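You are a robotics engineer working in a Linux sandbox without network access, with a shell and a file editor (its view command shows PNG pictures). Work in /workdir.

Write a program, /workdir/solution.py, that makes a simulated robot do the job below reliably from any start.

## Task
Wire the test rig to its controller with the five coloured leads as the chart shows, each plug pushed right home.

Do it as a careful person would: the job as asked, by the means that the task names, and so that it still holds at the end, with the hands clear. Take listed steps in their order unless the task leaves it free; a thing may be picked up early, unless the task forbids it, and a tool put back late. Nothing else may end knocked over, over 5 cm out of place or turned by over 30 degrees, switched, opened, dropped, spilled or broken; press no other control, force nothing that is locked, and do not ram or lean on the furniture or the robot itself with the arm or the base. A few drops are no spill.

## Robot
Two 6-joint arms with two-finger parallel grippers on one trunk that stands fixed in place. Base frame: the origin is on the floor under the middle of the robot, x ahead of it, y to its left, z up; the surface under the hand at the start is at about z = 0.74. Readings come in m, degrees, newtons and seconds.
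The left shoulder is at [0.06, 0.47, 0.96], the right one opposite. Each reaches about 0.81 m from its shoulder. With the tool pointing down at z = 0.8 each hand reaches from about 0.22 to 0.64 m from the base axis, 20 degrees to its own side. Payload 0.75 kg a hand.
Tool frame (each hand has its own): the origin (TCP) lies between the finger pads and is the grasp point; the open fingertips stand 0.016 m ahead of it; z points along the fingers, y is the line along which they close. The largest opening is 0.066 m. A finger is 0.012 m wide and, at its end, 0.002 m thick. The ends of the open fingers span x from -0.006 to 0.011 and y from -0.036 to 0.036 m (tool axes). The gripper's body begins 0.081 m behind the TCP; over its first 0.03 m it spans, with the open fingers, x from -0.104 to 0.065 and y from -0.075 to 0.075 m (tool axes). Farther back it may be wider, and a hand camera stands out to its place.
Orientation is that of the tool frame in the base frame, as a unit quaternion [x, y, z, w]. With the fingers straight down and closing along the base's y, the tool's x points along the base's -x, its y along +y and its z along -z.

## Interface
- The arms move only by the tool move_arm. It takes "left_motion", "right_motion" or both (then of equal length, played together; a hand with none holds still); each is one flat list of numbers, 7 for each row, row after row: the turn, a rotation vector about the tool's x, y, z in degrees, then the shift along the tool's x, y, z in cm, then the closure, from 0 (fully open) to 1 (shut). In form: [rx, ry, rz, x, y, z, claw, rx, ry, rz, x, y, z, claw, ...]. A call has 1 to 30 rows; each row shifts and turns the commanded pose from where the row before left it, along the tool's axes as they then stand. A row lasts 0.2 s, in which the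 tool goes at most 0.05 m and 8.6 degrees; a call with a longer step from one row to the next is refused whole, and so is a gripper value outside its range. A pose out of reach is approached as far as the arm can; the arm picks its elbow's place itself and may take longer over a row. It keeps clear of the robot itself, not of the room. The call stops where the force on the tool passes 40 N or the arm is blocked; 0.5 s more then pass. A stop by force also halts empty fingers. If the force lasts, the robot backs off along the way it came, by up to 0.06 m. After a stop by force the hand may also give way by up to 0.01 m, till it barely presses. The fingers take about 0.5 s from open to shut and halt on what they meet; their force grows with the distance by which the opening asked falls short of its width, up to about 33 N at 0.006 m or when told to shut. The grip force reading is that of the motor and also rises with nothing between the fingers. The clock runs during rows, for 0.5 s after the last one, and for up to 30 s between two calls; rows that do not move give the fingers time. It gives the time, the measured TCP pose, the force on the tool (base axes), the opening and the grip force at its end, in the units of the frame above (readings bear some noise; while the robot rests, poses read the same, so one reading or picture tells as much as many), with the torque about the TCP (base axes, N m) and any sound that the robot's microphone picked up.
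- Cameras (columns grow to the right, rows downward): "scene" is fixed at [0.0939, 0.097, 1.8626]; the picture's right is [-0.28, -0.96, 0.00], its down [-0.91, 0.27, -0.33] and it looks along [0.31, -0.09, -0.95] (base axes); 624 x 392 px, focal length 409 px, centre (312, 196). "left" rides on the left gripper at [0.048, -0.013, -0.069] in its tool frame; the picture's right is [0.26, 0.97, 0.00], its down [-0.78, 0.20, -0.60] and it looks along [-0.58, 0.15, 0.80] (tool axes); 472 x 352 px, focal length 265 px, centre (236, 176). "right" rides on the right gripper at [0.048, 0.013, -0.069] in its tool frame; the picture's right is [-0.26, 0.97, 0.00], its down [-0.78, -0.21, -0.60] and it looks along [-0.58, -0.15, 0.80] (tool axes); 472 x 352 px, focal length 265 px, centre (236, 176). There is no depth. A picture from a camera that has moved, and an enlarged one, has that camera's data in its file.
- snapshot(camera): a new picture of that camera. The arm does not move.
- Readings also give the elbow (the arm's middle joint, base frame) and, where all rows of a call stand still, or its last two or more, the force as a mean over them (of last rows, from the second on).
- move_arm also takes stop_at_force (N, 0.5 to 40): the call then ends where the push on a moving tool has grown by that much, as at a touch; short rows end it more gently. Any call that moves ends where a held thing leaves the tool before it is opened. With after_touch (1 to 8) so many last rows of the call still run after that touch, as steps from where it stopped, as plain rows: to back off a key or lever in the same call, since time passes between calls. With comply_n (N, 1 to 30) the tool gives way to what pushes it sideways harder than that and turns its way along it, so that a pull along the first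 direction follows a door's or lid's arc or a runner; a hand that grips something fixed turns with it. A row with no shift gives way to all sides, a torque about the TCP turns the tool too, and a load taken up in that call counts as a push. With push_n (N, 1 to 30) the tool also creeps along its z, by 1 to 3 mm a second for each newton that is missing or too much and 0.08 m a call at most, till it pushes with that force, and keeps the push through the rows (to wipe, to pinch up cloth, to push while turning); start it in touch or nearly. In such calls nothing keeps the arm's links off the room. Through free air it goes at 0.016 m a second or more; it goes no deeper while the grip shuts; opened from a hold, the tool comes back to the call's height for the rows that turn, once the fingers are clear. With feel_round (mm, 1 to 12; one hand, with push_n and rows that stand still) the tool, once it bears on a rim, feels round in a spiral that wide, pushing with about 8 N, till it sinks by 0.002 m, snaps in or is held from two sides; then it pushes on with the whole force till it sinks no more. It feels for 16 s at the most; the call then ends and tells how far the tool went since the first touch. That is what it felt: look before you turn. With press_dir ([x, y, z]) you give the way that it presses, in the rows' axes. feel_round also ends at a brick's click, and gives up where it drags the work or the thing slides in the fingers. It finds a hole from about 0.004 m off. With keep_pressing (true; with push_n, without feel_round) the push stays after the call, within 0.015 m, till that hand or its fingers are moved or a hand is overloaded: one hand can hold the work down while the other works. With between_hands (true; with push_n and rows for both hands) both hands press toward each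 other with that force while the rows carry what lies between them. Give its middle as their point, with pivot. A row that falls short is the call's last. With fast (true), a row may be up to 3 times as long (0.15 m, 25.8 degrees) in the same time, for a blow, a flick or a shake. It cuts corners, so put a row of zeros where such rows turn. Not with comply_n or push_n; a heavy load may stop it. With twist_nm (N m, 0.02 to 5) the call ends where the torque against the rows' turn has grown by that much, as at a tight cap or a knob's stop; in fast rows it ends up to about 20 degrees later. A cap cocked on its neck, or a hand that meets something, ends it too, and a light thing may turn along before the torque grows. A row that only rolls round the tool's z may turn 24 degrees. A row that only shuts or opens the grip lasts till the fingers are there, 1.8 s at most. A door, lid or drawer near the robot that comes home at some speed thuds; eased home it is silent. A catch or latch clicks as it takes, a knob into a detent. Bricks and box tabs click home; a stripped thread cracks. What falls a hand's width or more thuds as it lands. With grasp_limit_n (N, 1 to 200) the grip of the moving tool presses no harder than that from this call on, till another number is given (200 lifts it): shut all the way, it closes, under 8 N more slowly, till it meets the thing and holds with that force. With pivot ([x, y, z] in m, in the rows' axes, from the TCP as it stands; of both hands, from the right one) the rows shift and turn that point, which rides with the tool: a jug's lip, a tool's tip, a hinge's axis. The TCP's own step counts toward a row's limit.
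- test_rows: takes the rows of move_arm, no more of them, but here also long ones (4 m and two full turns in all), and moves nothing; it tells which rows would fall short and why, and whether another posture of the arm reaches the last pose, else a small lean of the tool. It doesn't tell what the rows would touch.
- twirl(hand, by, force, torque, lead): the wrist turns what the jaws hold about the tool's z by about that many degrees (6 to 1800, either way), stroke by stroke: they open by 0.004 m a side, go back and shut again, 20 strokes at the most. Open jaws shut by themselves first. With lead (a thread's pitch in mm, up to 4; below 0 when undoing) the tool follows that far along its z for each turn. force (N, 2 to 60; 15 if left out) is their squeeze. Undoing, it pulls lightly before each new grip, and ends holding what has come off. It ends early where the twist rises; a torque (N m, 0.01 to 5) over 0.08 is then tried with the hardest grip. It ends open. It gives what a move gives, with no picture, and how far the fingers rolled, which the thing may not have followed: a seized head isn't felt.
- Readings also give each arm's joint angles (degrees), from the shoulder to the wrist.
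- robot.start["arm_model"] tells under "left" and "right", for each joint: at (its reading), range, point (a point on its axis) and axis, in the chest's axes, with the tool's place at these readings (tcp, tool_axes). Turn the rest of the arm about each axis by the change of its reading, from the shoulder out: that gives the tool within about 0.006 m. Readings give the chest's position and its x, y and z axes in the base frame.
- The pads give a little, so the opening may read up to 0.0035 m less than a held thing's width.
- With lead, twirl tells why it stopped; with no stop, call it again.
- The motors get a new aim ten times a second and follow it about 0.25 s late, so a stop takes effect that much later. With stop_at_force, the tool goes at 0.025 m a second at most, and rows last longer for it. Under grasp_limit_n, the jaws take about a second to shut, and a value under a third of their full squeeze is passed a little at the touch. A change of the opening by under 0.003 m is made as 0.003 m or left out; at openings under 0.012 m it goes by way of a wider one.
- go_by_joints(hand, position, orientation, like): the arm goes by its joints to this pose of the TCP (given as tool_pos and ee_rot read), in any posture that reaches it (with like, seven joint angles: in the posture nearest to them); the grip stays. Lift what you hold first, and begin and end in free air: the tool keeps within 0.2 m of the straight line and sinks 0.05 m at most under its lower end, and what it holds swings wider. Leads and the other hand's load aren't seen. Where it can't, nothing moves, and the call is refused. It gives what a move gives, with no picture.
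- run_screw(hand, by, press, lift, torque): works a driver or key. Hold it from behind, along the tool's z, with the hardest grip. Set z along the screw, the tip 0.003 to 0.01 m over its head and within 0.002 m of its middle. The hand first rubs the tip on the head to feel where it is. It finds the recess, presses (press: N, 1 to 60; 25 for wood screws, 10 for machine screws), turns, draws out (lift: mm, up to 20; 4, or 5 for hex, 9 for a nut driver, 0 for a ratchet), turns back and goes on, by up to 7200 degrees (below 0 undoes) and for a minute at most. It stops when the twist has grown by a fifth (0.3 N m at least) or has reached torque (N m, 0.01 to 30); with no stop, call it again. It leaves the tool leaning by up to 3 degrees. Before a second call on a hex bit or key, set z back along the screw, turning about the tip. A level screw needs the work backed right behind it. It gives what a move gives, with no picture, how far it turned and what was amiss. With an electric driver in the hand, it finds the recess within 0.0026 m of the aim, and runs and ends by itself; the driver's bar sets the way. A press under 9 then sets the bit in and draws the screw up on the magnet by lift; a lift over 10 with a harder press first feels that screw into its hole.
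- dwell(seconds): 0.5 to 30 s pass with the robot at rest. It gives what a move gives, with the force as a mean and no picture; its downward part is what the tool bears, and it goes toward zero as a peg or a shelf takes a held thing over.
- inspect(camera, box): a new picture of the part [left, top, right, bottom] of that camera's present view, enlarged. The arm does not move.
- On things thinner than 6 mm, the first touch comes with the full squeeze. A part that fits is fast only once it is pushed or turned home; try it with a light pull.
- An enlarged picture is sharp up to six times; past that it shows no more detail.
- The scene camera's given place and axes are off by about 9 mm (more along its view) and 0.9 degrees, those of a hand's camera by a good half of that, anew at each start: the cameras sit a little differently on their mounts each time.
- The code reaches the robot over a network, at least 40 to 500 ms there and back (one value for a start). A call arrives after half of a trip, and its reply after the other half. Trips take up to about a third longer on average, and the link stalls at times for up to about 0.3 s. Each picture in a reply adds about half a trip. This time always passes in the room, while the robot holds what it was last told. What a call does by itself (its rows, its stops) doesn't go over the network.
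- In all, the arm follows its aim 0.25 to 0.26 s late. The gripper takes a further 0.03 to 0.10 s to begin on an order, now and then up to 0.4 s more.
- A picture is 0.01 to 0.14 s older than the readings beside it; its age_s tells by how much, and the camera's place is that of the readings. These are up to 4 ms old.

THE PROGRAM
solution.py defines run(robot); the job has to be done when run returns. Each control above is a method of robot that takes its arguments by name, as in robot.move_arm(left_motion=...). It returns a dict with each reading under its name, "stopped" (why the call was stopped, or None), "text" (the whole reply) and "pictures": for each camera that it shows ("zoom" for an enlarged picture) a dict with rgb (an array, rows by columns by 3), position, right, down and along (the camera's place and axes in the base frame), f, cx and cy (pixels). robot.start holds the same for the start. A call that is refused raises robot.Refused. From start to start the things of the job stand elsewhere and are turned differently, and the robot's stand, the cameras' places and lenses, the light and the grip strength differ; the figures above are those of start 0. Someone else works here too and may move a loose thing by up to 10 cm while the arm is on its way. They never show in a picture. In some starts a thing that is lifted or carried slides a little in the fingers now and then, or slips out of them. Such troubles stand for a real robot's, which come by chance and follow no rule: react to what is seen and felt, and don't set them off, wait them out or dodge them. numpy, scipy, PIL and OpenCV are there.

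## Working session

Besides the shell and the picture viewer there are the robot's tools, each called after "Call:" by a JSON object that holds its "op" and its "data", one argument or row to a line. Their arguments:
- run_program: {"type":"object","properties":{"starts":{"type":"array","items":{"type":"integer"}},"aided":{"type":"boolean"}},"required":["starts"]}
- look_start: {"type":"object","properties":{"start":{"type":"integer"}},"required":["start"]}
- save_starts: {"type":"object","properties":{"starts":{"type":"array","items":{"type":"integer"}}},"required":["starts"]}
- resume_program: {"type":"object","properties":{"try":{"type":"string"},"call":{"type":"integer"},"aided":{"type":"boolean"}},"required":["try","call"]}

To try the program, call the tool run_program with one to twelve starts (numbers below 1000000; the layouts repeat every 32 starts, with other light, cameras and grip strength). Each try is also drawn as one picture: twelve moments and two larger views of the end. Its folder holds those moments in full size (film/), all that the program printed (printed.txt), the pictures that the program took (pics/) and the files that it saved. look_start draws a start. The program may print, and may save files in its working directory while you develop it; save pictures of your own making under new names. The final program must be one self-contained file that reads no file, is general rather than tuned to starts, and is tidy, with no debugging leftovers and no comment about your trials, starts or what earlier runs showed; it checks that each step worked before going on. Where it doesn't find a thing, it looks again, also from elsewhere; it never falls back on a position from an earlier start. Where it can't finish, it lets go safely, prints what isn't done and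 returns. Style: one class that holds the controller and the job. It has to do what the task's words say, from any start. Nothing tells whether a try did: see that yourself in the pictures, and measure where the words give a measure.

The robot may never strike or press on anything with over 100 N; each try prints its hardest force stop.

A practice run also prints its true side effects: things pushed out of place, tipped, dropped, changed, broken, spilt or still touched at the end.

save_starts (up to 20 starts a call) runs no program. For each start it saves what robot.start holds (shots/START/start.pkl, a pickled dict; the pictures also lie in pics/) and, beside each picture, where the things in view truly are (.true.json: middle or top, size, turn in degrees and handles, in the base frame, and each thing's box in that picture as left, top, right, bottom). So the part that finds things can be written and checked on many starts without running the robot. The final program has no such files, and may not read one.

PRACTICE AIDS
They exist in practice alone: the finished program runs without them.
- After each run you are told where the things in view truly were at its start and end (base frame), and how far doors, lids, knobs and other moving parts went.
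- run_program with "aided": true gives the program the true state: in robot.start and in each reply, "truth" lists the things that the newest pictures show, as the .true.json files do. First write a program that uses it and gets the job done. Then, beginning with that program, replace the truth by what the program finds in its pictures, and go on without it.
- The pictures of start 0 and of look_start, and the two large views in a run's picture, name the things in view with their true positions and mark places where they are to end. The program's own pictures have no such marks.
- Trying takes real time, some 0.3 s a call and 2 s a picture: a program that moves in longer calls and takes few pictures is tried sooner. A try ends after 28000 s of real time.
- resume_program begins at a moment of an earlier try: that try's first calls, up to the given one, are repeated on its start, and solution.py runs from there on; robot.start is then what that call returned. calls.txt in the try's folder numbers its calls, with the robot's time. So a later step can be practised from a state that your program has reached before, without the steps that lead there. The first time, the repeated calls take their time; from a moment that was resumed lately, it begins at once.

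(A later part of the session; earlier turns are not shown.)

```bash
cd /workdir; cat src/e_job.py; cat rec.py mk.py lg.py
```

```text
    # ------------------------------------------------------------------- job

    def park(self, *hands):
        """Draw the hands back to where they hide nothing from the scene camera."""
        rows = {}
        for hand in hands:
            here = self.reading(hand)
            way = [frame((x, SIDE[hand] * y, 1.03)) @ attitude(0) for x, y in ((0.2, 0.2), (0.02, 0.17))]
            if here[0, 3] > 0.1:
                rows[hand] = self.rows_to(hand, way, 0.045)
        if rows and self.play(rows):
            raise Setback(self.state["stopped"])

    def unpark(self, hand):
        if self.reading(hand)[0, 3] < 0.1:
            self.move(hand, frame((0.2, SIDE[hand] * 0.2, 1.03)) @ attitude(0), stride=0.045)

    def easiest_roll(self, hand, poses, tilt=TILT):
        """The least roll of the tool about these poses' x that leaves the joints room."""
        def merit(roll):
            spare = min(self.spare_reach(hand, pose @ attitude(tilt, roll)) for pose in poses)
            return min(spare, 14) - 0.1 * abs(roll)
        return max(-SIDE[hand] * np.arange(0, 31, 10), key=merit)

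    def survey(self, hand):
        """Measure a box's panel from several postures, and with it the joints' offsets."""
        box, sightings = self.boxes[hand], []
        self.unpark(hand)
        stands = [(1, 0.0, 0, 0), (3, 0.0, 0, 25), (2, 0.0, 0, -25), (2, 0.0, 25, 0), (2, 0.0, -25, 0),
                  (1, 0.03, 0, 0), (1, -0.03, 0, 15), (1, 0.06, 0, -15), (3, 0.0, 0, 0), (2, 0.0, 0, 0)]
        for index, aside, yaw, roll in stands:
            back, up = (0.05, 0.085) if box.surveyed else (0.065, 0.11)
            stand = self.socket(hand, index) @ turn("z", yaw) @ frame((-back, aside, up))
            roll = roll or self.easiest_roll(hand, [stand])
            stand = stand @ frame((0, 0.085 * np.sin(np.radians(-roll)), 0)) @ attitude(TILT, roll)
            if len(sightings) == 4 or self.spare_reach(hand, stand) < 0:
                continue
            self.move(hand, stand)
            socket = self.fit_panel(hand, self.look(hand), index, 0.015 if box.surveyed else 0.035)
            if socket is not None:
                origin = socket @ frame((0, -box.sockets[index], -box.socket_height))
                sightings.append((self.reading(hand), self.forward(hand, self.joints(hand))[1],
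                                  inverse(self.pose(hand)) @ origin))
                self.adjust(hand, sightings)
        if len(sightings) < 2:
            raise Setback(f"the {box.name}'s sockets were not found")

    def adjust(self, hand, sightings):
        """The joint offsets and the upright box that agree best with the sightings."""
        def box_at(values):
            return frame(values[6:9]) @ turn("z", values[9])

        def misses(values):
            offsets, own = values[:6], []
            for reading, jacobian, seen in sightings:
                miss = gap(box_at(values), nudge(reading, jacobian @ offsets) @ seen)
                own += [miss[:3] / 0.001, miss[3:] / 0.005]
            return np.concatenate([*own, offsets / 0.04, jacobian[:3] @ offsets / 0.005,
                                   [(values[8] - TABLE) / 0.001]])

        box = self.boxes[hand]
        values = least_squares(misses, np.r_[np.zeros(6), box.pose[:3, 3], heading(box.pose)]).x
        self.arms[hand].offsets, box.pose, box.surveyed = values[:6], box_at(values), True

import pickle,time,traceback
from PIL import Image
np.set_printoptions(precision=4,suppress=True,linewidth=170)
class Rec:
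    def __init__(s,r): s.r=r; s.start=r.start; s.Refused=r.Refused; s.st=r.start; s.pics=[]; s.n=0; s.truth=None; s.w=None
    def __getattr__(s,n):
        def f(**k):
            r=getattr(s.r,n)(**k); s.n+=1
            if r.get('truth'): s.truth=r['truth']
            if 'left_tool_pos' in r: s.st=r
            if r.get('stopped'): print('  STOP',s.n,r['stopped'])
            return r
        return f
LOG=[]
def mm(v): return np.round(1000*np.asarray(v),1)
def dg(v): return np.round(np.degrees(v),1)
class Dev(Wiring):
    k=0
    def note(s,tag,*a):
        if tag in('sight','held','socket'):
            view,pose,hits=a[:3]; segs=a[3] if len(a)>3 else s.plug_outline(view)(pose)
            im=np.clip(view.rgb*170,0,255); im[view.hidden>0]=im[view.hidden>0]*.8+(25,0,25); im=im.astype('u1')
            for i,q in enumerate(s.project(view,carry(pose,segs.mean(1)))):
                c=(0,255,255) if len(hits)!=len(segs) or hits[i]==1 else (255,0,255) if hits[i]==0 else (120,120,120)
                if np.abs(q).max()<3000: cv2.circle(im,(int(q[0]),int(q[1])),1,c,-1)
            s.k+=1; Image.fromarray(im).save(f'o{s.robot.n:03d}_{s.k:03d}_{tag}.jpg',quality=90)
            print(f' [{s.robot.n}]',tag,mm(pose[:3,3]),'ypr',Rotation.from_matrix(pose[:3,:3]).as_euler('ZYX',degrees=True).round(1),'hits',int(np.nansum(hits)),int(np.sum(hits==0)))
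        elif tag=='scan': Image.fromarray(np.clip(np.nan_to_num(a[0][::-1,::-1])*170,0,255).astype('u1')).save(f'scan{s.robot.n:03d}.jpg',quality=92)
        else: print(f' [{s.robot.n}]',tag,*[x if not isinstance(x,np.ndarray) else mm(x[:3,3]) if x.shape==(4,4) else mm(x) for x in a])
    def plug_in(s,hand,colour,plug):
        print(f'== [{s.robot.n}] t={s.state["time_s"]}',hand,colour,mm(plug[:2,3]),round(heading(plug)),'space',mm(s.elbow_room(colour,[plug]))); s.dump(f'w{s.robot.n:03d}.pkl'); Wiring.plug_in(s,hand,colour,plug)
        if s.robot.truth: print('   truth',[(t['centre'],t['tilt']) for t in s.robot.truth if t['name']==colour+' plug'])
    def survey(s,h):
        Wiring.survey(s,h); print('survey',h,s.robot.n,dg(s.arms[h].offsets),mm(s.boxes[h].pose[:3,3]),round(heading(s.boxes[h].pose),2))
    def play(s,rows,**o):
        r=Wiring.play(s,rows,**o)
        for h in rows: LOG.append((h,s.robot.n,s.arms[h].aim,s.reading(h),s.joints(h),s.state[h+'_ft_force'],s.state[h+'_moment'],bool(r),bool(o)))
        return r
    def settle(s,hand,goal,*a,**k):
        n=s.robot.n; m0=gap(goal,s.pose(hand)); Wiring.settle(s,hand,goal,*a,**k); m=gap(goal,s.pose(hand))
        print(f' [{s.robot.n}] settle',mm(m0[:3]),dg(m0[3:]),'->',mm(m[:3]),dg(m[3:]),s.robot.n-n,'calls F',s.state[hand+'_ft_force'])
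    def dump(s,name='w.pkl'):
        pickle.dump({k:v for k,v in vars(s).items() if k not in('robot','table','state')},open(name,'wb'))
def revive(robot,name):
    r=Rec(robot); w=Dev.__new__(Dev); vars(w).update(pickle.load(open(name,'rb'))); w.robot=r; w.state=robot.start
    return r,w

def run(robot):
    import sys,io
    t0=time.time(); w=Dev(Rec(robot)); out=sys.stdout; sys.stdout=open('log.txt','w')
    try: w.wire()
    except Exception: traceback.print_exc(file=sys.stdout); traceback.print_exc(file=out)
    finally:
        sys.stdout.close(); sys.stdout=out; pickle.dump(LOG,open('moves.pkl','wb'))
        L=open('log.txt').read().split('\n'); print('\n'.join(l for l in L if ' hand: ' in l)); print('plugged',len(w.plugged),'gaps',[l.split('seat')[1].split('[')[-1].split()[0] for l in L if '] seat' in l][-10:],'real',round(time.time()-t0))
import sys,dev
src=dev.source()
for f in sys.argv[1:]: src+='\n'+open(f).read()
open('/workdir/solution.py','w').write(src); compile(src,'s','exec')
import sys,re
d,a,b=sys.argv[1],int(sys.argv[2]),int(sys.argv[3]); skip=sys.argv[4] if len(sys.argv)>4 else 'zzzz'; n=0
for l in open(f'runs/{d}/log.txt'):
    m=re.search(r'\[(\d+)\] |STOP (\d+)',l)
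    if m: n=int(m[1] or m[2])
    if a<=n<=b and not re.search(skip,l): print(re.sub(r'\s+',' ',l.strip().replace('; the commanded pose is now the measured one','').replace('(the readings are from after the stop)',''))[:150])
```

```bash
cd /workdir; sed -n 1,330p src/f_job.py
```

```text
    def scan(self, closely=False):
        """Picture the table from above; returns the poses of its loose plugs by colour."""
        self.park(*SIDE)
        front = min(box.pose[0, 3] for box in self.boxes.values())
        grid = self.table_grid((front - 0.33, front + 0.1), (-0.68, 0.68), TABLE + PLUG_RADIUS, 0.001)
        rgb = np.full(grid.shape, np.nan, np.float32)
        for part in np.array_split(np.arange(grid.shape[1]), 3):
            view = self.look("scene", grid[:, part].reshape(-1, 3)[::23])
            rgb[:, part] = self.level(self.flatten(view, grid[:, part]))
        rgb[~self.on_free_table(self.scene, grid)] = np.nan
        if closely:
            self.scan_by_hand(rgb, grid, front)
        self.table = SimpleNamespace(rgb=rgb, grid=grid)
        self.note("scan", rgb)
        loose = {}
        for colour in PIN:
            sockets = [self.target(hand, colour) for hand in SIDE if (hand, colour) in self.plugged]
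            loose[colour] = [plug for plug in self.plugs_in(rgb, grid, colour)
                             if not any(self.seems_in(plug, socket) for socket in sockets)]
        return loose

    def scan_by_hand(self, rgb, grid, front):
        """Lay the hand cameras' views of the table over the scene camera's."""
        nearest = np.full(grid.shape[:2], 0.2)
        for hand, side in SIDE.items():
            self.unpark(hand)
            self.set_claw(hand, FULL_OPENING)
            for back, y in ((0.13, 0.12), (0.13, 0.3), (0.13, 0.48), (0.27, 0.48), (0.27, 0.3), (0.27, 0.12)):
                self.move(hand, frame((front - back, side * y, TABLE + 0.25)) @ attitude(-10))
                view = self.look(hand)
                seen = self.level(self.flatten(view, grid))
                distance = norm(grid[..., :2] - (front - back + 0.02, side * y), axis=-1)
                better = (distance < nearest) & ~np.isnan(seen[..., 0]) & self.on_free_table(view, grid)
                rgb[better], nearest[better] = seen[better], distance[better]
            self.park(hand)

    @staticmethod
    def level(rgb):
        """Even out the light over a picture of the table."""
        small = np.clip(np.nan_to_num(rgb[::4, ::4], nan=1.0), 0.6, 1.6)
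        light = cv2.medianBlur((small * 150).astype(np.uint8), 15) / np.float32(150)
        return rgb / cv2.resize(light, rgb.shape[1::-1])

    def seems_in(self, plug, socket):
        """Whether what looks like a lying plug is the one in this socket."""
        eye = self.scene.pose[:3, 3]
        raised = eye + (plug[:3, 3] - eye) * (socket[2, 3] - eye[2]) / (plug[2, 3] - eye[2])
        return norm(raised - socket[:3, 3]) < 0.03 and abs(plug[:3, 0] @ socket[:3, 0]) > 0.8

    def target(self, hand, colour):
        return self.socket(hand, CHART[colour][hand == "right"])

    # -------------------------------------------------------------- planning

    def room(self, tool, opening):
        """How far the gripper at this pose stays from the boxes and the plugs in them."""
        lines = [self.split((x, -half, z), (x, half, z), 12)[:, 0] for x, half, z in BODY]
        lines += [[(x, half, z) for x, half, z in BODY]]
        for side in (-1, 1):
            front, heel, *knuckle = self.finger((TIP_FRONT, HEEL, *KNUCKLE), side, opening)
            lines += [np.linspace(tip, corner, 6) for tip, corner in
                      ((front, knuckle[2]), (heel, knuckle[0]), (heel, knuckle[3]), (front, knuckle[3]))]
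        points, least = carry(tool, np.vstack(lines)), np.inf
        for hand, box in self.boxes.items():
            half, (setback, top) = box.width / 2, box.machinery
            blocks = [((0, -half, -1), (box.depth, half, box.height)), ((setback, -half, -1), (box.depth, half, top))]
            for colour in PIN:
                if (hand, colour) in self.plugged:
                    y = box.sockets[CHART[colour][hand == "right"]]
                    blocks.append(((-0.05, y - 0.008, box.socket_height - 0.008), (0, y + 0.008, box.socket_height + 0.008)))
            local = carry(inverse(box.pose), points)
            for low, high in blocks:
                outside = np.maximum(low - local, local - high)
                least = min(least, (norm(np.maximum(outside, 0), axis=1) + np.minimum(outside.max(axis=1), 0)).min())
        return least

    def hold(self, tilt, roll, opening, clearance):
        """The tool's pose in the frame of a lying plug, its fingertips so far above the table."""
        tool = frame((-GRIP_BACK, 0, 0)) @ attitude(tilt, roll) @ frame((-0.003, 0, -0.016))
        tips = [self.finger((HEEL, TIP_FRONT), side, opening) for side in (-1, 1)]
        lowest = carry(tool, np.vstack(tips))[:, 2].min()
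        return tool @ frame((0, 0, (lowest + PLUG_RADIUS - clearance) / -tool[2, 2]))

    def plan_grip(self, hand, plug, clearance):
        """The most upright grip on a lying plug that the boxes and the arm's reach allow."""
        grips = []
        for yaw in (0, 180):
            for tilt in (TILT, 10):
                for roll in (0, 8, -8, 16, -16, 24, -24, 32, -32, 40, -40):
                    firm = yaw == 0 and tilt == TILT and abs(roll) <= 16
                    opening = 0.024 if abs(roll) <= 8 else 0.021
                    tool = self.hold(tilt, roll, opening, clearance if abs(roll) < 16 else 0.0)
                    if yaw:
                        tool = frame((-PLUG_BODY, 0, 0)) @ turn("z", yaw) @ tool
                    cost = abs(roll) + 0.3 * yaw + (0 if firm else 20 + 0.3 * tilt)
                    grips.append(SimpleNamespace(tool=tool, opening=opening, firm=firm, cost=cost, roll=roll))
        best = None
        for grip in sorted(grips, key=lambda grip: grip.cost):
            if best is None or grip.cost < best.cost:
                tool = plug @ grip.tool
                spare = min(self.spare_reach(hand, tool @ frame((0, 0, -back))) for back in (0, 0.04))
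                grip.cost += 15000 * max(0.005 - self.room(tool, grip.opening), 0) + 10 * max(4 - spare, 0)
                best = grip if best is None or grip.cost < best.cost else best
        return best

    def elbow_room(self, colour, plugs):
        """How far the other leads lie from where the fingers go beside each of these plugs."""
        others = np.any([self.is_colour(self.table.rgb, other) for other in PIN if other != colour], axis=0)
        others = cv2.morphologyEx(others.astype(np.uint8), cv2.MORPH_OPEN, np.ones((2, 2), np.uint8))
        distance = cv2.distanceTransform(1 - others, cv2.DIST_L2, 3) * np.float32(0.001)
        axis = [(x, 0, 0) for x in np.arange(-0.024, -0.005, 0.003)]
        return [self.at(distance, self.table.grid, carry(plug, axis), 0).min() for plug in plugs]

    def choose(self, loose):
        """The next plug to put in: those near the boxes and clear of other leads come first."""
        options = []
        for colour, plugs in loose.items():
            hands = [hand for hand in SIDE if (hand, colour) not in self.plugged]
            plugs = sorted(plugs[:len(hands)], key=lambda plug: -plug[1, 3])
            if len(plugs) < len(hands):
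                hands = ["left" if np.sin(np.radians(heading(plug))) + 5 * plug[1, 3] > 0 else "right" for plug in plugs]
            for hand, plug, space in zip(hands, plugs, self.elbow_room(colour, plugs)):
                cost = (self.boxes[hand].pose[0, 3] - plug[0, 3] + 6 * max(0.016 - space, 0)
                        + 0.15 * self.troubles.count((hand, colour)))
                options.append((cost, hand, colour, plug))
        return min(options, key=lambda option: option[0])[1:] if options else None

    def free_spot(self, hand, colour, plug):
        """A place near a plug where it could be gripped firmly."""
        outward = SIDE[hand] * np.clip(SIDE[hand] * heading(plug), 50, 100)
        spots = [frame(plug[:3, 3] + (x, -SIDE[hand] * y, 0)) @ turn("z", outward)
                 for x in np.arange(-0.16, 0.1, 0.008) for y in np.arange(-0.01, 0.1, 0.015)]
        front = self.boxes[hand].pose[0, 3]
        costs = [norm(spot[:2, 3] - plug[:2, 3]) + 10 * max(0.026 - space, 0)
                 + 10 * max(abs(front - spot[0, 3] - 0.18) - 0.085, 0)
                 for spot, space in zip(spots, self.elbow_room(colour, spots))]
        ranked = [spots[k] for k in np.argsort(costs)[:40]]
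        return next((spot for spot in ranked if self.plan_grip(hand, spot, 0.0).cost < 10), ranked[0])

    # ------------------------------------------------------------- measuring

    def plug_box(self, plug, margin):
        return carry(plug, [(x, y, 0) for x in (-PLUG_LENGTH - margin, margin) for y in (-margin, margin)])

    def sight(self, hand, colour, guess, within):
        """A lying plug's pose as the hand camera shows it near the guess."""
        view = self.look(hand, self.plug_box(guess, within + 0.01))
        x, y = guess[:2, 3]
        grid = self.table_grid((x - 0.1, x + 0.1), (y - 0.1, y + 0.1), guess[2, 3], 0.001)
        starts = [guess]
        for plug in self.plugs_in(self.flatten(view, grid), grid, colour):
            starts += [plug, plug @ frame((-0.032, 0, 0)) @ turn("z", 180)]
        fits = [self.fit(view, self.strength(view, colour), self.plug_outline(view), start,
                         [0.01, 0.01, 0.004, 20, 3, 15], reach=0.04) for start in starts]
        plug, hits = max(fits, key=lambda fit: np.nansum(2 * fit[1] - 1) + 4 * fit[0][:3, 0] @ guess[:3, 0])
        self.note("sight", view, plug, hits)
        if np.nansum(hits) < 18 or np.nanmean(hits) < 0.6 or norm(plug[:3, 3] - guess[:3, 3]) > 0.06:
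            raise Setback(f"the {colour} plug is not where it lay")
        return frame(plug[:3, 3]) @ turn("z", heading(plug))

    def fit_held(self, hand, view, colour, held):
        """The held plug's pose in the tool's frame."""
        tool = self.pose(hand)
        axis = held[:3, 0] * (1, 0, 1) / norm(held[:3:2, 0])
        prior = frame(held[:3, 3] * (1, 0, 1), np.column_stack([axis, (0, 1, 0), np.cross(axis, (0, 1, 0))]))
        shifts = [(x, 0, z) for x in (-0.005, 0, 0.005) for z in (-0.003, 0, 0.003)]
        plug, hits = self.best_fit(view, self.strength(view, colour), self.plug_outline(view), tool @ prior,
                                   [0.005, 0.0007, 0.003, 2, 5, 1.5], shifts, reach=0.025)
        self.note("held", view, plug, hits)
        if np.nansum(hits) < 15 or np.nanmean(hits) < 0.55:
            raise Setback(f"the {colour} plug does not sit right in the fingers")
        return inverse(tool) @ plug

    def fit_socket(self, view, socket, plug, colour, spread):
        """A socket's pose, bettered by what the picture shows of its disc past the plug."""
        pin = np.vstack([self.ring(x, 0.003, 8) for x in (0, PIN[colour])])
        for solid in (*self.plug_solids(), pin):
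            self.hide(view, carry(plug, solid), 0.003)
        segments = self.circle((0, 0, 0), DISC_RADIUS, 64)
        shifts = np.mgrid[-1:2, -1:2, -1:2].reshape(3, -1).T * spread
        seen, hits = self.best_fit(view, self.strength(view, "black"), lambda pose: segments, socket,
                                   [*spread, 0.01, 0.01, 0.01], shifts, reach=0.015)
        self.note("socket", view, seen, hits, segments)
        return seen if np.nansum(hits) > 10 and np.nanmean(hits) > 0.6 else socket

    def stands_out(self, hand, colour):
        """Look down on a socket; returns its plug's pose in its frame, or None if it is empty."""
        socket = self.target(hand, colour)
        stand = socket @ frame((-0.035, 0, 0.095))
        roll = self.easiest_roll(hand, [stand], 8)
        self.move(hand, stand @ frame((0, 0.095 * np.tan(np.radians(-roll)), 0)) @ attitude(8, roll))
        view = self.look(hand, self.plug_box(socket, 0.02))
        plug, hits = self.best_fit(view, self.strength(view, colour), self.plug_outline(view), socket,
                                   [0.005, 0.002, 0.0002, 20, 3, 3], [(x, 0, 0) for x in (0, -0.004, -0.008, -0.012)],
                                   reach=0.02)
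        self.note("sight", view, plug, hits)
        top = self.flatten(view, carry(plug, self.split((-PLUG_BODY, 0, 0), (0, 0, 0), 12)[:, 0]))
        if np.nansum(hits) < 12 or np.mean(self.is_colour(top, colour)) < 0.4:
            return None
        return inverse(self.fit_socket(view, socket, plug, colour, (0.002, 0.002, 0.0001))) @ plug

    # -------------------------------------------------------------- handling

    def grip(self, hand, colour, plug, clearance):
        """Close the fingers on a lying plug; returns its pose and the grip."""
        grip = self.plan_grip(hand, plug, clearance)
        over = plug @ grip.tool @ frame((0.025, 0, -0.085))
        self.set_claw(hand, 0.05)
        if self.pose(hand)[2, 3] > TABLE + 0.15:
            self.move(hand, frame((0, 0, 0.08)) @ over, over)
        else:
            self.move(hand, over)
        for back, within in ((0.035, 0.04), (0.014, 0.008)):
            plug = self.sight(hand, colour, plug, within)
            grip = self.plan_grip(hand, plug, clearance)
            self.set_claw(hand, grip.opening + back / 3)
            goal = plug @ grip.tool @ frame((0, 0, -back))
            self.move(hand, goal, stride=0.02)
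            self.settle(hand, goal, 0.0012, 2)
        self.note("plan", grip.roll, grip.firm, round(grip.cost, 1), self.room(plug @ grip.tool, grip.opening))
        self.set_opening(hand, grip.opening)
        self.settle(hand, plug @ grip.tool, 0.0008, 3)
        self.set_opening(hand, 0.0)
        self.note("gripped", hand, self.opening(hand))
        if not 0.0135 < self.opening(hand) < 0.0165:
            raise Setback(f"the fingers did not close cleanly on the {colour} plug")
        return plug, grip

    def pick(self, hand, colour, plug):
        """Take up a plug; returns its pose in the tool's frame.

        A plug that a box or another lead keeps the fingers from gripping firmly is
        first laid in a better place.
        """
        self.unpark(hand)
        crowded = self.elbow_room(colour, [plug])[0] < 0.0125
        spot = self.free_spot(hand, colour, plug)
        plug, grip = self.grip(hand, colour, plug, 0.004 if crowded else 0.0005)
        if crowded or not grip.firm:
            self.lay(hand, inverse(self.pose(hand)) @ plug, spot)
            plug, grip = self.grip(hand, colour, spot, 0.0005)
        return inverse(self.pose(hand)) @ plug

    def lay(self, hand, held, spot):
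        """Put the held plug down at this spot and let go."""
        here = self.pose(hand)
        goal = spot @ inverse(held)
        self.move(hand, here @ frame((0, 0, -0.025)), frame((0, 0, 0.025)) @ goal, frame((0, 0, 0.002)) @ goal, stride=0.015)
        self.settle(hand, goal, 0.002, 2)
        self.let_go(hand)

    def let_go(self, hand):
        self.arms[hand].aim = self.reading(hand)
        self.set_opening(hand, 0.026)
        self.move(hand, self.pose(hand) @ frame((0, 0, -0.05)), stride=0.02)

    def insert(self, hand, colour, held):
        """Carry the held plug to its socket and push it home."""
        socket = self.target(hand, colour)
        roll = self.easiest_roll(hand, [socket @ frame((-back, 0, 0.008)) for back in (0.005, 0.06)])

        def before(back, up=0.0):
            return socket @ frame((-back, 0, up)) @ turn("x", roll) @ inverse(held)

        def look():
            if not 0.0135 < self.opening(hand) < 0.0175:
                raise Setback(f"the {colour} plug slipped from the fingers")
            return self.look(hand, np.vstack([self.plug_box(self.pose(hand) @ held, 0.012),
                                              carry(socket, self.ring(0, 0.016, 8))]))

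        lifted = self.pose(hand) @ frame((0, 0, -0.03))
        clear = frame((min(socket[0, 3] - 0.11 - lifted[0, 3], 0), -0.02 * SIDE[hand], 0.045)) @ lifted
        self.move(hand, lifted, clear, before(0.1, 0.04), before(0.05), stride=0.025)
        for _ in range(3):
            self.settle(hand, before(0.04), 0.002, 2)
            view = look()
            held = self.fit_held(hand, view, colour, held)
            socket = self.fit_socket(view, socket, self.pose(hand) @ held, colour, (0.0003, 0.002, 0.002))
            if self.room(before(0.0), 0.015) < 0.001:
                raise Setback(f"the {colour} plug has slid too far in the fingers")
            self.settle(hand, before(PIN[colour] + 0.009), 0.0015, 2)
            self.settle(hand, before(PIN[colour] + 0.003), 0.0006, 5)
            for force in (12, 18, 24):
                self.note("tip", carry(inverse(socket) @ self.pose(hand) @ held, (PIN[colour], 0, 0)))
                self.press(hand, socket[:3, 0], force)
                self.note("tip", carry(inverse(socket) @ self.pose(hand) @ held, (PIN[colour], 0, 0)))
                held = self.fit_held(hand, look(), colour, held)
                short = -(inverse(socket) @ self.pose(hand) @ held)[0, 3]
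                self.note("short", round(1000 * short, 1))
                if short < HOME_GAP / 2:
                    return
                if short > PIN[colour] - 0.002:
                    break
            self.shift(hand, np.r_[-0.03 * socket[:3, 0], 0, 0, 0])
        raise Setback(f"the {colour} plug does not go into its socket")

    def press(self, hand, direction, force):
        """Press along a direction, feeling round for the hole, till the plug sinks no more."""
        way = [float(value) for value in self.pose(hand)[:3, :3].T @ direction]
        self.play({hand: [[0.0] * 6 + [self.arms[hand].claw]] * 15}, push_n=force, press_dir=way, feel_round=3)
        self.arms[hand].aim = self.reading(hand)

    def recover(self, hand):
        """Put down whatever the hand holds and lift it clear."""
        here = self.pose(hand)
        front = self.boxes[hand].pose[0, 3]
        if self.arms[hand].claw > 0.9 and self.opening(hand) > 0.003 and here[2, 3] > TABLE + 0.03:
            back = frame((min(front - 0.14 - here[0, 3], 0), 0, 0)) @ here
            low = frame((*back[:2, 3], TABLE + 0.022)) @ turn("z", 50 * SIDE[hand]) @ attitude(TILT)
            self.move(hand, back, low, stride=0.02)
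        self.let_go(hand)

    def rise(self, hand):
        here = self.pose(hand)
        if here[2, 3] < TABLE + 0.2:
            back = min(self.boxes[hand].pose[0, 3] - 0.12 - here[0, 3], 0)
            self.move(hand, frame((back, 0, TABLE + 0.2 - here[2, 3])) @ here)

    # --------------------------------------------------------------- the job

    def prepare(self):
        for hand in SIDE:
            self.calibrate_camera(hand, self.view_of(self.robot.start["pictures"][hand]))
        self.park(*SIDE)
        self.find_boxes(self.look("scene"))
        seen = self.boxes["right"].pose
        for hand in ("right", "left"):
            self.survey(hand)
            self.park(hand)
        self.scene.pose = self.boxes["right"].pose @ inverse(seen) @ self.scene.pose
```

```bash
cd /workdir; sed -n 330,400p src/f_job.py; cat x4.py; ls runs; ls runs/014_start0 | head -30; cat shots/0/pics/*scene*.true.json | head -60
```

```text
        self.scene.pose = self.boxes["right"].pose @ inverse(seen) @ self.scene.pose

    def check(self, hand, colour):
        """See that a plug is home, and press it on where it is not; notes the outcome."""
        self.plugged.discard((hand, colour))
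        for tries_left in (2, 1, 0):
            seat = self.stands_out(hand, colour)
            self.note("seat", hand, colour, seat)
            if seat is not None and seat[0, 3] > -HOME_GAP:
                self.plugged.add((hand, colour))
            if seat is None or seat[0, 3] > -HOME_GAP or not tries_left:
                return
            self.reseat(hand, colour, seat[0, 3])

    def reseat(self, hand, colour, out):
        socket = self.target(hand, colour)
        roll = self.easiest_roll(hand, [socket])
        goal = socket @ frame((out, 0, 0)) @ turn("x", roll) @ self.hold(TILT, 0, 0.024, 0.0)
        self.set_claw(hand, 0.028)
        self.move(hand, goal @ frame((0, 0, -0.06)), goal @ frame((0, 0, -0.015)), stride=0.02)
        self.settle(hand, goal, 0.0006, 5)
        self.set_opening(hand, 0.0)
        self.press(hand, socket[:3, 0], 20)
        self.let_go(hand)

    def plug_in(self, hand, colour, plug):
        self.insert(hand, colour, self.pick(hand, colour, plug))
        self.let_go(hand)
        self.check(hand, colour)
        if (hand, colour) not in self.plugged:
            raise Setback(f"the {colour} plug did not stay home")

    def check_all(self, hand):
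        self.unpark(hand)
        self.set_claw(hand, FULL_OPENING)
        for colour in sorted(PIN, key=lambda colour: CHART[colour][hand == "right"]):
            self.check(hand, colour)

    def attempt(self, step, hand, *more):
        """Do a step with one hand, which ends empty and clear whether it works or not."""
        try:
            step(hand, *more)
        except Setback as why:
            print(f"{hand} hand: {why}")
            self.troubles.append((hand, *more[:1]))
            self.recover(hand)
        self.rise(hand)
        self.park(hand)

    def wire(self):
        self.prepare()
        for _ in range(3):
            while len(self.plugged) < 2 * len(CHART) and len(self.troubles) < 12:
                task = self.choose(self.scan()) or self.choose(self.scan(closely=True))
                if task is None:
                    break
                self.attempt(self.plug_in, *task)
            self.note("finalcheck")
            for hand in SIDE:
                self.attempt(self.check_all, hand)
            if len(self.plugged) == 2 * len(CHART):
                return


def run(robot):
    Wiring(robot).wire()
def run(robot):
    r,w=revive(robot,'/workdir/w10.pkl'); hand,colour='left','green'
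    socket,held=w.socket_now@frame((0,0,.0005)),w.held
    def tip(): return carry(inverse(socket)@w.pose(hand)@held,(PIN[colour],0,0))
    def show(k,look=False):
        print(k,'tip',mm(tip()),dg(gap(w.pose(hand)@held,socket)[3:]),w.state[hand+'_ft_force'],w.state[hand+'_moment'],[x for x in w.state['text'].split('\n') if ':' not in x or 'sound' in x])
        if look:
            v=w.look(hand,w.plug_box(w.pose(hand)@held,.018)); h2=w.fit_held(hand,v,colour,held); print('held',None if h2 is None else mm(h2[:3,3]),[(t['centre'],t['tilt']) for t in r.truth or [] if t['name']==colour+' plug'][:1])
    show('start')
    d=w.pose(hand)[:3,:3].T@socket[:3,0]
    for n in (10,18,26,30):
        w.state=r.move_arm(left_motion=[0,0,0,0,0,0,1]*10,push_n=n,press_dir=[float(x) for x in d],**({'feel_round':3} if n==10 else {})); show(n,True)
    print(w.state['text'][-900:])
002_start1
004_start0
005_start0
006_start0
006_start14
007_start0
008_start0
009_start1
009_start2
009_start3
009_start37
010_start3
011_start3
012_start3
013_start3
014_start0
014_start1
014_start14
014_start37
calls.txt
film
film.png
log.txt
moves.pkl
o030_001_sight.jpg
o033_002_sight.jpg
o045_003_held.jpg
o045_004_socket.jpg
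o051_005_held.jpg
o055_006_sight.jpg
o055_007_socket.jpg
o063_008_sight.jpg
o067_009_sight.jpg
o078_010_held.jpg
o078_011_socket.jpg
o087_012_held.jpg
o091_013_sight.jpg
o091_014_socket.jpg
o099_015_sight.jpg
o103_016_sight.jpg
o115_017_held.jpg
o115_018_socket.jpg
o124_019_held.jpg
o128_020_sight.jpg
o128_021_socket.jpg
o136_022_sight.jpg
o140_023_sight.jpg
o151_024_held.jpg
o151_025_socket.jpg
{"time_s": 0.0, "things": [{"name": "red lead", "centre": [0.388, 0.094, 0.743], "corners": [[0.399, 0.419, 0.748], [0.377, -0.23, 0.748], [0.377, -0.23, 0.748], [0.399, 0.419, 0.748]], "top_z": 0.748, "box": [162, 204, 388, 263]}, {"name": "red plug", "centre": [0.4, 0.445, 0.748], "size": [0.016, 0.016, 0.055], "yaw": -1.0, "tilt": 90, "foot_top_z": [0.739, 0.756], "box": [143, 261, 162, 268]}, {"name": "red plug", "centre": [0.376, -0.256, 0.748], "size": [0.016, 0.016, 0.055], "yaw": -1.0, "tilt": 90, "foot_top_z": [0.739, 0.756], "box": [387, 199, 406, 206]}, {"name": "black lead", "centre": [0.284, -0.011, 0.743], "corners": [[0.301, 0.289, 0.748], [0.266, -0.312, 0.748], [0.266, -0.312, 0.748], [0.301, 0.289, 0.748]], "top_z": 0.748, "box": [217, 233, 429, 283]}, {"name": "black plug", "centre": [0.303, 0.315, 0.748], "size": [0.016, 0.016, 0.055], "yaw": -2.0, "tilt": 90, "foot_top_z": [0.739, 0.756], "box": [196, 281, 217, 289]}, {"name": "black plug", "centre": [0.265, -0.337, 0.748], "size": [0.016, 0.016, 0.055], "yaw": -2.0, "tilt": 90, "foot_top_z": [0.739, 0.756], "box": [428, 227, 447, 235]}, {"name": "yellow lead", "centre": [0.448, -0.063, 0.745], "corners": [[0.451, 0.238, 0.748], [0.451, 0.238, 0.748], [0.445, -0.364, 0.748], [0.445, -0.364, 0.748]], "top_z": 0.748, "box": [266, 175, 409, 216]}, {"name": "yellow plug", "centre": [0.45, 0.261, 0.748], "size": [0.016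, 0.016, 0.05], "yaw": 2.0, "tilt": 90, "foot_top_z": [0.739, 0.757]}, {"name": "yellow plug", "centre": [0.445, -0.387, 0.748], "size": [0.016, 0.016, 0.05], "yaw": 179.0, "tilt": 90, "foot_top_z": [0.738, 0.758]}, {"name": "green lead", "centre": [0.367, -0.096, 0.743], "corners": [[0.364, 0.241, 0.748], [0.364, 0.241, 0.748], [0.374, -0.433, 0.748], [0.374, -0.433, 0.748]], "top_z": 0.748, "box": [242, 186, 453, 253]}, {"name": "green plug", "centre": [0.363, 0.264, 0.748], "size": [0.016, 0.016, 0.05], "yaw": 2.0, "tilt": 90, "foot_top_z": [0.739, 0.756]}, {"name": "green plug", "centre": [0.374, -0.456, 0.748], "size": [0.016, 0.016, 0.05], "yaw": 2.0, "tilt": 90, "foot_top_z": [0.739, 0.756], "box": [453, 181, 469, 188]}, {"name": "blue lead", "centre": [0.451, -0.089, 0.743], "corners": [[0.487, 0.222, 0.748], [0.409, -0.398, 0.748], [0.409, -0.398, 0.748], [0.487, 0.222, 0.748]], "top_z": 0.748, "box": [272, 179, 438, 205]}, {"name": "blue plug", "centre": [0.49, 0.245, 0.748], "size": [0.016, 0.016, 0.05], "yaw": -6.0, "tilt": 90, "foot_top_z": [0.739, 0.756]}, {"name": "blue plug", "centre": [0.407, -0.421, 0.748], "size": [0.016, 0.016, 0.05], "yaw": 177.0, "tilt": 90, "foot_top_z": [0.738, 0.758], "box": [437, 175, 452, 181]}]}
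```

View /workdir/start0/pics/000_scene.png

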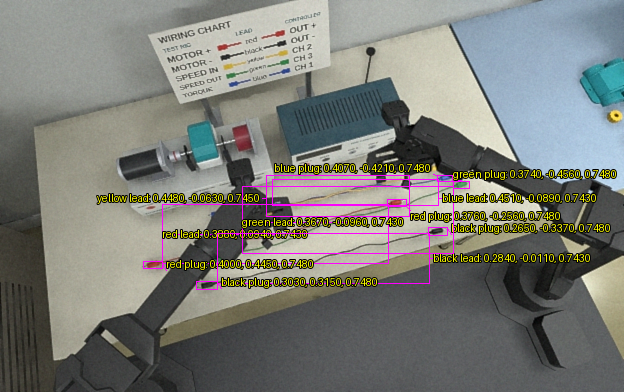

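```bash
cd /workdir; for r in 014_start0 014_start14; do echo "#### $r"; grep -E "^==|hand:|STOP|short|seat|survey" runs/$r/log.txt | sed -e 's/; the commanded pose is now the measured one//' -e 's/(the readings are from after the stop)//' | cut -c1-130; done
```

```text
#### 014_start0
survey right 11 [-0.  -0.8  0.9 -0.1 -3.   2.9] [ 552.4 -169.   740.5] -0.78
survey left 23 [ 0.3  0.2 -0.3 -1.8  0.2  0.1] [546.  258.1 740. ] 0.32
== [27] t=34.0 left blue [503.  252.5] 83 space [30.8]
  STOP 50 stopped in row 15 (left hand): it sank and bears again, or is held from two sides
 [51] short -0.6
 [55] seat left blue [-0.7 -0.2 -0. ]
== [60] t=74.4 left yellow [462.1 268.8] 90 space [59.2]
  STOP 86 stopped in row 15 (left hand): it sank and bears again, or is held from two sides
 [87] short -0.2
 [91] seat left yellow [-0.7  0.2 -0. ]
== [96] t=123.8 right yellow [ 456.7 -341.3] -85 space [22.6]
  STOP 123 stopped in row 15 (right hand): it sank and bears again, or is held from two sides
 [124] short -1.6
 [128] seat right yellow [-0.8 -0.1  0.2]
== [133] t=168.5 left red [413.  451.1] 88 space [137.6]
  STOP 158 stopped in row 15 (left hand): it sank and bears again, or is held from two sides
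 [159] short 0.1
 [163] seat left red [-1.4 -0.  -0. ]
== [168] t=212.2 right blue [ 405.3 -477.8] -99 space [17.5]
  STOP 195 stopped in row 15 (right hand): the force on the tool passed its limit at 40 N 
 [196] short 4.9
  STOP 197 stopped in row 12 (right hand): the force on the tool passed its limit at 40 N 
 [198] short 4.8
  STOP 199 stopped in row 12 (right hand): the force on the tool passed its limit at 40 N 
 [200] short 4.6
  STOP 212 stopped in row 15 (right hand): it sank and bears again, or is held from two sides
 [213] short -1.1
 [217] seat right blue [-0.7  0.  -0.1]
== [222] t=280.6 left green [375.4 272.5] 90 space [39.7]
  STOP 243 stopped in row 15 (left hand): the force on the tool passed its limit at 40 N 
 [244] short -0.4
 [248] seat left green [-0.6 -0.2 -0.1]
== [253] t=320.3 right green [ 380.6 -474.6] -86 space [135.5]
  STOP 279 stopped in row 11 (right hand): it sank and bears again, or is held from two sides
 [280] short 3.3
  STOP 281 stopped in row 13 (right hand): it sank and bears again, or is held from two sides
 [282] short -1.5
 [286] seat right green [-0.6 -0.  -0. ]
== [291] t=365.6 right red [ 379.4 -230.9] -85 space [8.9]
  STOP 334 stopped in row 15 (right hand): the force on the tool passed its limit at 40 N 
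 [335] short 5.4
  STOP 336 stopped in row 5 (right hand): the force on the tool passed its limit at 40 N 
 [337] short 5.1
  STOP 338 stopped in row 5 (right hand): the force on the tool passed its limit at 40 N 
 [339] short 4.9
  STOP 348 stopped in row 13 (right hand): the force on the tool passed its limit at 40 N 
 [349] short 9.0
  STOP 350 stopped in row 5 (right hand): the force on the tool passed its limit at 40 N 
 [351] short 8.7
  STOP 352 stopped in row 5 (right hand): the force on the tool passed its limit at 40 N 
 [353] short 8.6
  STOP 365 stopped in row 14 (right hand): the force on the tool passed its limit at 40 N 
 [366] short 8.8
  STOP 367 stopped in row 4 (right hand): the force on the tool passed its limit at 40 N 
 [368] short 8.3
  STOP 369 stopped in row 4 (right hand): the force on the tool passed its limit at 40 N 
 [370] short 8.2
right hand: the red plug does not go into its socket
== [379] t=466.8 left black [319.  319.8] 74 space [36.8]
  STOP 402 stopped in row 15 (left hand): it sank and bears again, or is held from two sides
left hand: the black plug does not sit right in the fingers
== [411] t=510.5 right black [ 479.5 -656. ] 0 space [335.1]
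right hand: the black plug is not where it lay
== [421] t=524.5 right black [ 484.4 -656. ] 0 space [334.5]
right hand: the black plug is not where it lay
== [431] t=538.6 left black [434.3 355.1] 35 space [21.6]
  STOP 458 stopped in row 15 (left hand): it sank and bears again, or is held from two sides
 [459] short 7.7
  STOP 460 stopped in row 15 (left hand): the force on the tool passed its limit at 40 N 
 [461] short 7.0
  STOP 462 stopped in row 15 (left hand): the force on the tool passed its limit at 40 N 
 [463] short 5.5
left hand: the black plug has slid too far in the fingers
== [475] t=615.6 right red [442.7 -54.4] -19 space [8.1]
  STOP 519 stopped in row 15 (right hand): the force on the tool passed its limit at 40 N 
 [520] short 4.1
  STOP 521 stopped in row 5 (right hand): the force on the tool passed its limit at 40 N 
 [522] short 3.7
  STOP 523 stopped in row 5 (right hand): the force on the tool passed its limit at 40 N 
 [524] short 3.8
  STOP 532 stopped in row 15 (right hand): the force on the tool passed its limit at 40 N 
 [533] short 4.6
  STOP 534 stopped in row 4 (right hand): the force on the tool passed its limit at 40 N 
 [535] short 4.7
  STOP 536 stopped in row 5 (right hand): the force on the tool passed its limit at 40 N 
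 [537] short 4.6
right hand: the red plug has slid too far in the fingers
== [549] t=699.7 left black [434.6 350. ] 30 space [34.3]
  STOP 572 stopped in row 15 (left hand): it sank and bears again, or is held from two sides
 [573] short -0.3
 [577] seat left black [ 0.3  0.  -0. ]
== [582] t=739.4 right black [ 440. -656.] 180 space [344.3]
right hand: the black plug is not where it lay
== [592] t=758.5 right red [433.9 -57.2] -32 space [11.]
  STOP 638 stopped in row 15 (right hand): the force on the tool passed its limit at 40 N 
right hand: the red plug does not sit right in the fingers
== [647] t=822.9 right red [433.1 -55.1] -32 space [7.3]
  STOP 693 stopped in row 15 (right hand): the force on the tool passed its limit at 40 N 
 [694] short 13.3
  STOP 703 stopped in row 15 (right hand): the force on the tool passed its limit at 40 N 
 [704] short 4.8
  STOP 705 stopped in row 5 (right hand): the force on the tool passed its limit at 40 N 
 [706] short 5.0
  STOP 707 stopped in row 5 (right hand): the force on the tool passed its limit at 40 N 
 [708] short 4.8
  STOP 719 stopped in row 15 (right hand): the force on the tool passed its limit at 40 N 
 [720] short 4.0
  STOP 721 stopped in row 4 (right hand): the force on the tool passed its limit at 40 N 
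 [722] short 3.9
  STOP 723 stopped in row 4 (right hand): the force on the tool passed its limit at 40 N 
 [724] short 4.1
right hand: the red plug does not go into its socket
== [733] t=919.9 right black [ 301.4 -655. ] 0 space [409.6]
right hand: the black plug is not where it lay
== [743] t=933.6 right red [437.4 -56.8] -29 space [11.8]
  STOP 784 stopped in row 15 (right hand): the force on the tool passed its limit at 40 N 
 [785] short 8.3
  STOP 786 stopped in row 5 (right hand): the force on the tool passed its limit at 40 N 
 [787] short 8.6
  STOP 788 stopped in row 5 (right hand): the force on the tool passed its limit at 40 N 
 [789] short 8.6
right hand: the red plug has slid too far in the fingers
== [801] t=1001.7 right black [ 267.5 -182. ] -90 space [87.2]
  STOP 826 stopped in row 15 (right hand): the force on the tool passed its limit at 40 N 
 [827] short 4.3
  STOP 828 stopped in row 5 (right hand): the force on the tool passed its limit at 40 N 
 [829] short 4.1
  STOP 830 stopped in row 5 (right hand): the force on the tool passed its limit at 40 N 
right hand: the black plug does not sit right in the fingers
 [839] seat left red [-1.4 -0.1 -0. ]
 [841] seat left black [ 0.1 -0.2  0.1]
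 [843] seat left yellow [-0.9 -0.  -0. ]
 [845] seat left green [-0.7 -0.2 -0.1]
 [847] seat left blue [-0.9 -0.1 -0. ]
 [852] seat right red None
 [854] seat right black None
 [856] seat right blue [-0.6 -0.1 -0.1]
 [858] seat right yellow [-1.  -0.   0.3]
 [860] seat right green [-0.9 -0.1 -0. ]
 [865] seat left red [-1.4 -0.1  0. ]
 [867] seat left black [ 0.2 -0.2  0. ]
 [869] seat left yellow [-0.9  0.  -0. ]
 [871] seat left green [-0.6 -0.2 -0.1]
 [873] seat left blue [-0.8 -0.1 -0. ]
 [878] seat right red None
 [880] seat right black None
 [882] seat right blue [-0.7 -0.1 -0.1]
 [884] seat right yellow [-1.   0.   0.3]
 [886] seat right green [-0.9 -0.1  0. ]
 [891] seat left red [-1.3 -0.1 -0. ]
 [893] seat left black [ 0.1 -0.1  0. ]
 [895] seat left yellow [-0.8  0.  -0. ]
 [897] seat left green [-0.6 -0.2 -0.1]
 [899] seat left blue [-0.7 -0.1 -0. ]
 [904] seat right red None
 [906] seat right black None
 [908] seat right blue [-0.6 -0.1 -0.1]
 [910] seat right yellow [-0.9 -0.   0.2]
 [912] seat right green [-0.9 -0.1  0. ]
#### 014_start14
survey right 11 [ 0.  -0.1  0.3 -0.3  0.6 -2.1] [ 491.7 -267.6  739.2] -0.41
survey left 25 [-0.6 -0.1 -0.1  1.8 -1.4  0. ] [500.7 154.5 740. ] 0.03
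== [29] t=40.0 right red [ 460.3 -295.9] -89 space [47.1]
  STOP 73 stopped in row 15 (right hand): it sank and bears again, or is held from two sides
 [74] short 0.6
 [78] seat right red [-1.1 -0.2 -0. ]
== [83] t=122.1 left yellow [462.  191.2] 87 space [13.3]
  STOP 107 stopped in row 15 (left hand): it sank and bears again, or is held from two sides
 [108] short -0.8
 [112] seat left yellow [-0.6 -0.   0.1]
== [117] t=178.4 right yellow [ 417.6 -428.9] -85 space [49.9]
  STOP 144 stopped in row 15 (right hand): it sank and bears again, or is held from two sides
 [145] short 1.5
 [147] short 0.2
 [151] seat right yellow [-0.9 -0.3 -0.3]
== [156] t=251.6 left red [413.7 445.3] 89 space [112.7]
  STOP 181 stopped in row 15 (left hand): it sank and bears again, or is held from two sides
 [182] short -0.4
 [186] seat left red [-1.1  0.1 -0. ]
== [191] t=302.6 left blue [428. 282.] 74 space [44.4]
  STOP 217 stopped in row 15 (left hand): the force on the tool passed its limit at 40 N 
 [218] short -1.4
 [222] seat left blue [-0.4  0.  -0.1]
== [227] t=353.2 right black [ 324.6 -496.7] -81 space [42.2]
 [255] short 4.3
  STOP 256 stopped in row 10 (right hand): the force on the tool passed its limit at 40 N 
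 [257] short 1.3
  STOP 258 stopped in row 15 (right hand): the force on the tool passed its limit at 42 N 
 [259] short 1.0
right hand: the black plug has slid too far in the fingers
== [271] t=438.0 right blue [ 329.2 -432.6] -107 space [68.7]
  STOP 291 stopped in row 15 (right hand): it sank and bears again, or is held from two sides
 [292] short 0.0
 [296] seat right blue [-0.5 -0.1 -0.1]
== [301] t=485.6 left green [327.9 331.5] 86 space [13.4]
  STOP 326 stopped in row 15 (left hand): the force on the tool passed its limit at 40 N 
 [327] short 7.9
  STOP 335 stopped in row 15 (left hand): it sank and bears again, or is held from two sides
 [336] short -1.0
 [340] seat left green [-0.7 -0.2 -0.1]
== [345] t=553.5 right green [ 275.5 -386.5] -34 space [94.3]
  STOP 369 stopped in row 15 (right hand): it sank and bears again, or is held from two sides
 [370] short 0.4
 [374] seat right green [-0.3 -0.1 -0.5]
== [379] t=608.6 left black [234.2 248.7] 57 space [118.5]
  STOP 381 stopped in row 11 (left hand): the arm was blocked (arm near the robot's body)
left hand: stopped in row 11 (left hand): the arm was blocked (arm near the robot's body)
== [388] t=622.8 right black [ 366.6 -197.1] -3 space [7.3]
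  STOP 433 stopped in row 15 (right hand): it sank and bears again, or is held from two sides
 [434] short 0.9
 [436] short 0.1
 [440] seat right black [-0.1 -0.  -0. ]
== [445] t=719.8 left black [239.2 239.6] 57 space [112.4]
  STOP 447 stopped in row 11 (left hand): the arm was blocked (arm near the robot's body)
left hand: stopped in row 11 (left hand): the arm was blocked (arm near the robot's body)
== [454] t=734.0 left black [239.2 239.6] 57 space [112.4]
  STOP 456 stopped in row 11 (left hand): the arm was blocked (arm near the robot's body)
left hand: stopped in row 11 (left hand): the arm was blocked (arm near the robot's body)
== [463] t=748.3 left black [239.2 239.6] 57 space [112.4]
  STOP 465 stopped in row 11 (left hand): the arm was blocked (arm near the robot's body)
left hand: stopped in row 11 (left hand): the arm was blocked (arm near the robot's body)
== [472] t=762.5 left black [238.1 236.5] 53 space [112.9]
  STOP 474 stopped in row 11 (left hand): the arm was blocked (arm near the robot's body)
left hand: stopped in row 11 (left hand): the arm was blocked (arm near the robot's body)
== [481] t=776.6 left black [239.2 239.6] 57 space [112.4]
  STOP 483 stopped in row 11 (left hand): the arm was blocked (arm near the robot's body)
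left hand: stopped in row 11 (left hand): the arm was blocked (arm near the robot's body)
== [490] t=791.0 left black [239.3 239.6] 57 space [112.5]
  STOP 492 stopped in row 11 (left hand): the arm was blocked (arm near the robot's body)
left hand: stopped in row 11 (left hand): the arm was blocked (arm near the robot's body)
== [499] t=805.4 left black [238.1 236.5] 53 space [112.9]
  STOP 501 stopped in row 11 (left hand): the arm was blocked (arm near the robot's body)
left hand: stopped in row 11 (left hand): the arm was blocked (arm near the robot's body)
== [508] t=819.6 left black [239.2 239.6] 57 space [112.4]
  STOP 510 stopped in row 11 (left hand): the arm was blocked (arm near the robot's body)
left hand: stopped in row 11 (left hand): the arm was blocked (arm near the robot's body)
== [517] t=833.8 left black [238.1 236.5] 53 space [112.9]
  STOP 519 stopped in row 11 (left hand): the arm was blocked (arm near the robot's body)
left hand: stopped in row 11 (left hand): the arm was blocked (arm near the robot's body)
== [526] t=847.9 left black [239.2 239.6] 57 space [112.4]
  STOP 528 stopped in row 11 (left hand): the arm was blocked (arm near the robot's body)
left hand: stopped in row 11 (left hand): the arm was blocked (arm near the robot's body)
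 [535] seat left red [-1.1  0.   0. ]
 [537] seat left black None
 [539] seat left yellow [-0.7 -0.2  0. ]
 [541] seat left green [-0.6 -0.  -0. ]
 [543] seat left blue [-0.7  0.1 -0. ]
 [548] seat right red [-0.9  0.   0. ]
 [550] seat right black [ 2.2 -0.  -0.2]
 [552] seat right blue [-0.7 -0.1 -0.1]
 [554] seat right yellow [-1.5 -0.3  0.5]
  STOP 562 stopped in row 15 (right hand): it sank and bears again, or is held from two sides
 [566] seat right yellow [-0.7 -0.   0.2]
 [568] seat right green [-0.5 -0.  -0.5]
 [573] seat left red [-1.  0.  0.]
 [575] seat left black None
 [577] seat left yellow [-0.7 -0.2  0.1]
 [579] seat left green [-0.5  0.  -0. ]
 [581] seat left blue [-0.7  0.1 -0. ]
 [586] seat right red [-1.  -0.1 -0. ]
 [588] seat right black [-0.1 -0.1 -0.2]
 [590] seat right blue [-0.7 -0.1 -0.1]
 [592] seat right yellow [-1.  -0.1  0.5]
 [594] seat right green [-0.5 -0.1 -0.5]
 [599] seat left red [-1. -0.  0.]
 [601] seat left black None
 [603] seat left yellow [-0.6 -0.2 -0. ]
 [605] seat left green [-0.5  0.  -0. ]
 [607] seat left blue [-0.6  0.  -0.1]
 [612] seat right red [-1.  -0.1  0. ]
 [614] seat right black [ 0.1 -0.1 -0.2]
 [616] seat right blue [-0.6 -0.1 -0.1]
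 [618] seat right yellow [-0.9 -0.1  0.5]
 [620] seat right green [-0.4 -0.1 -0.5]
```

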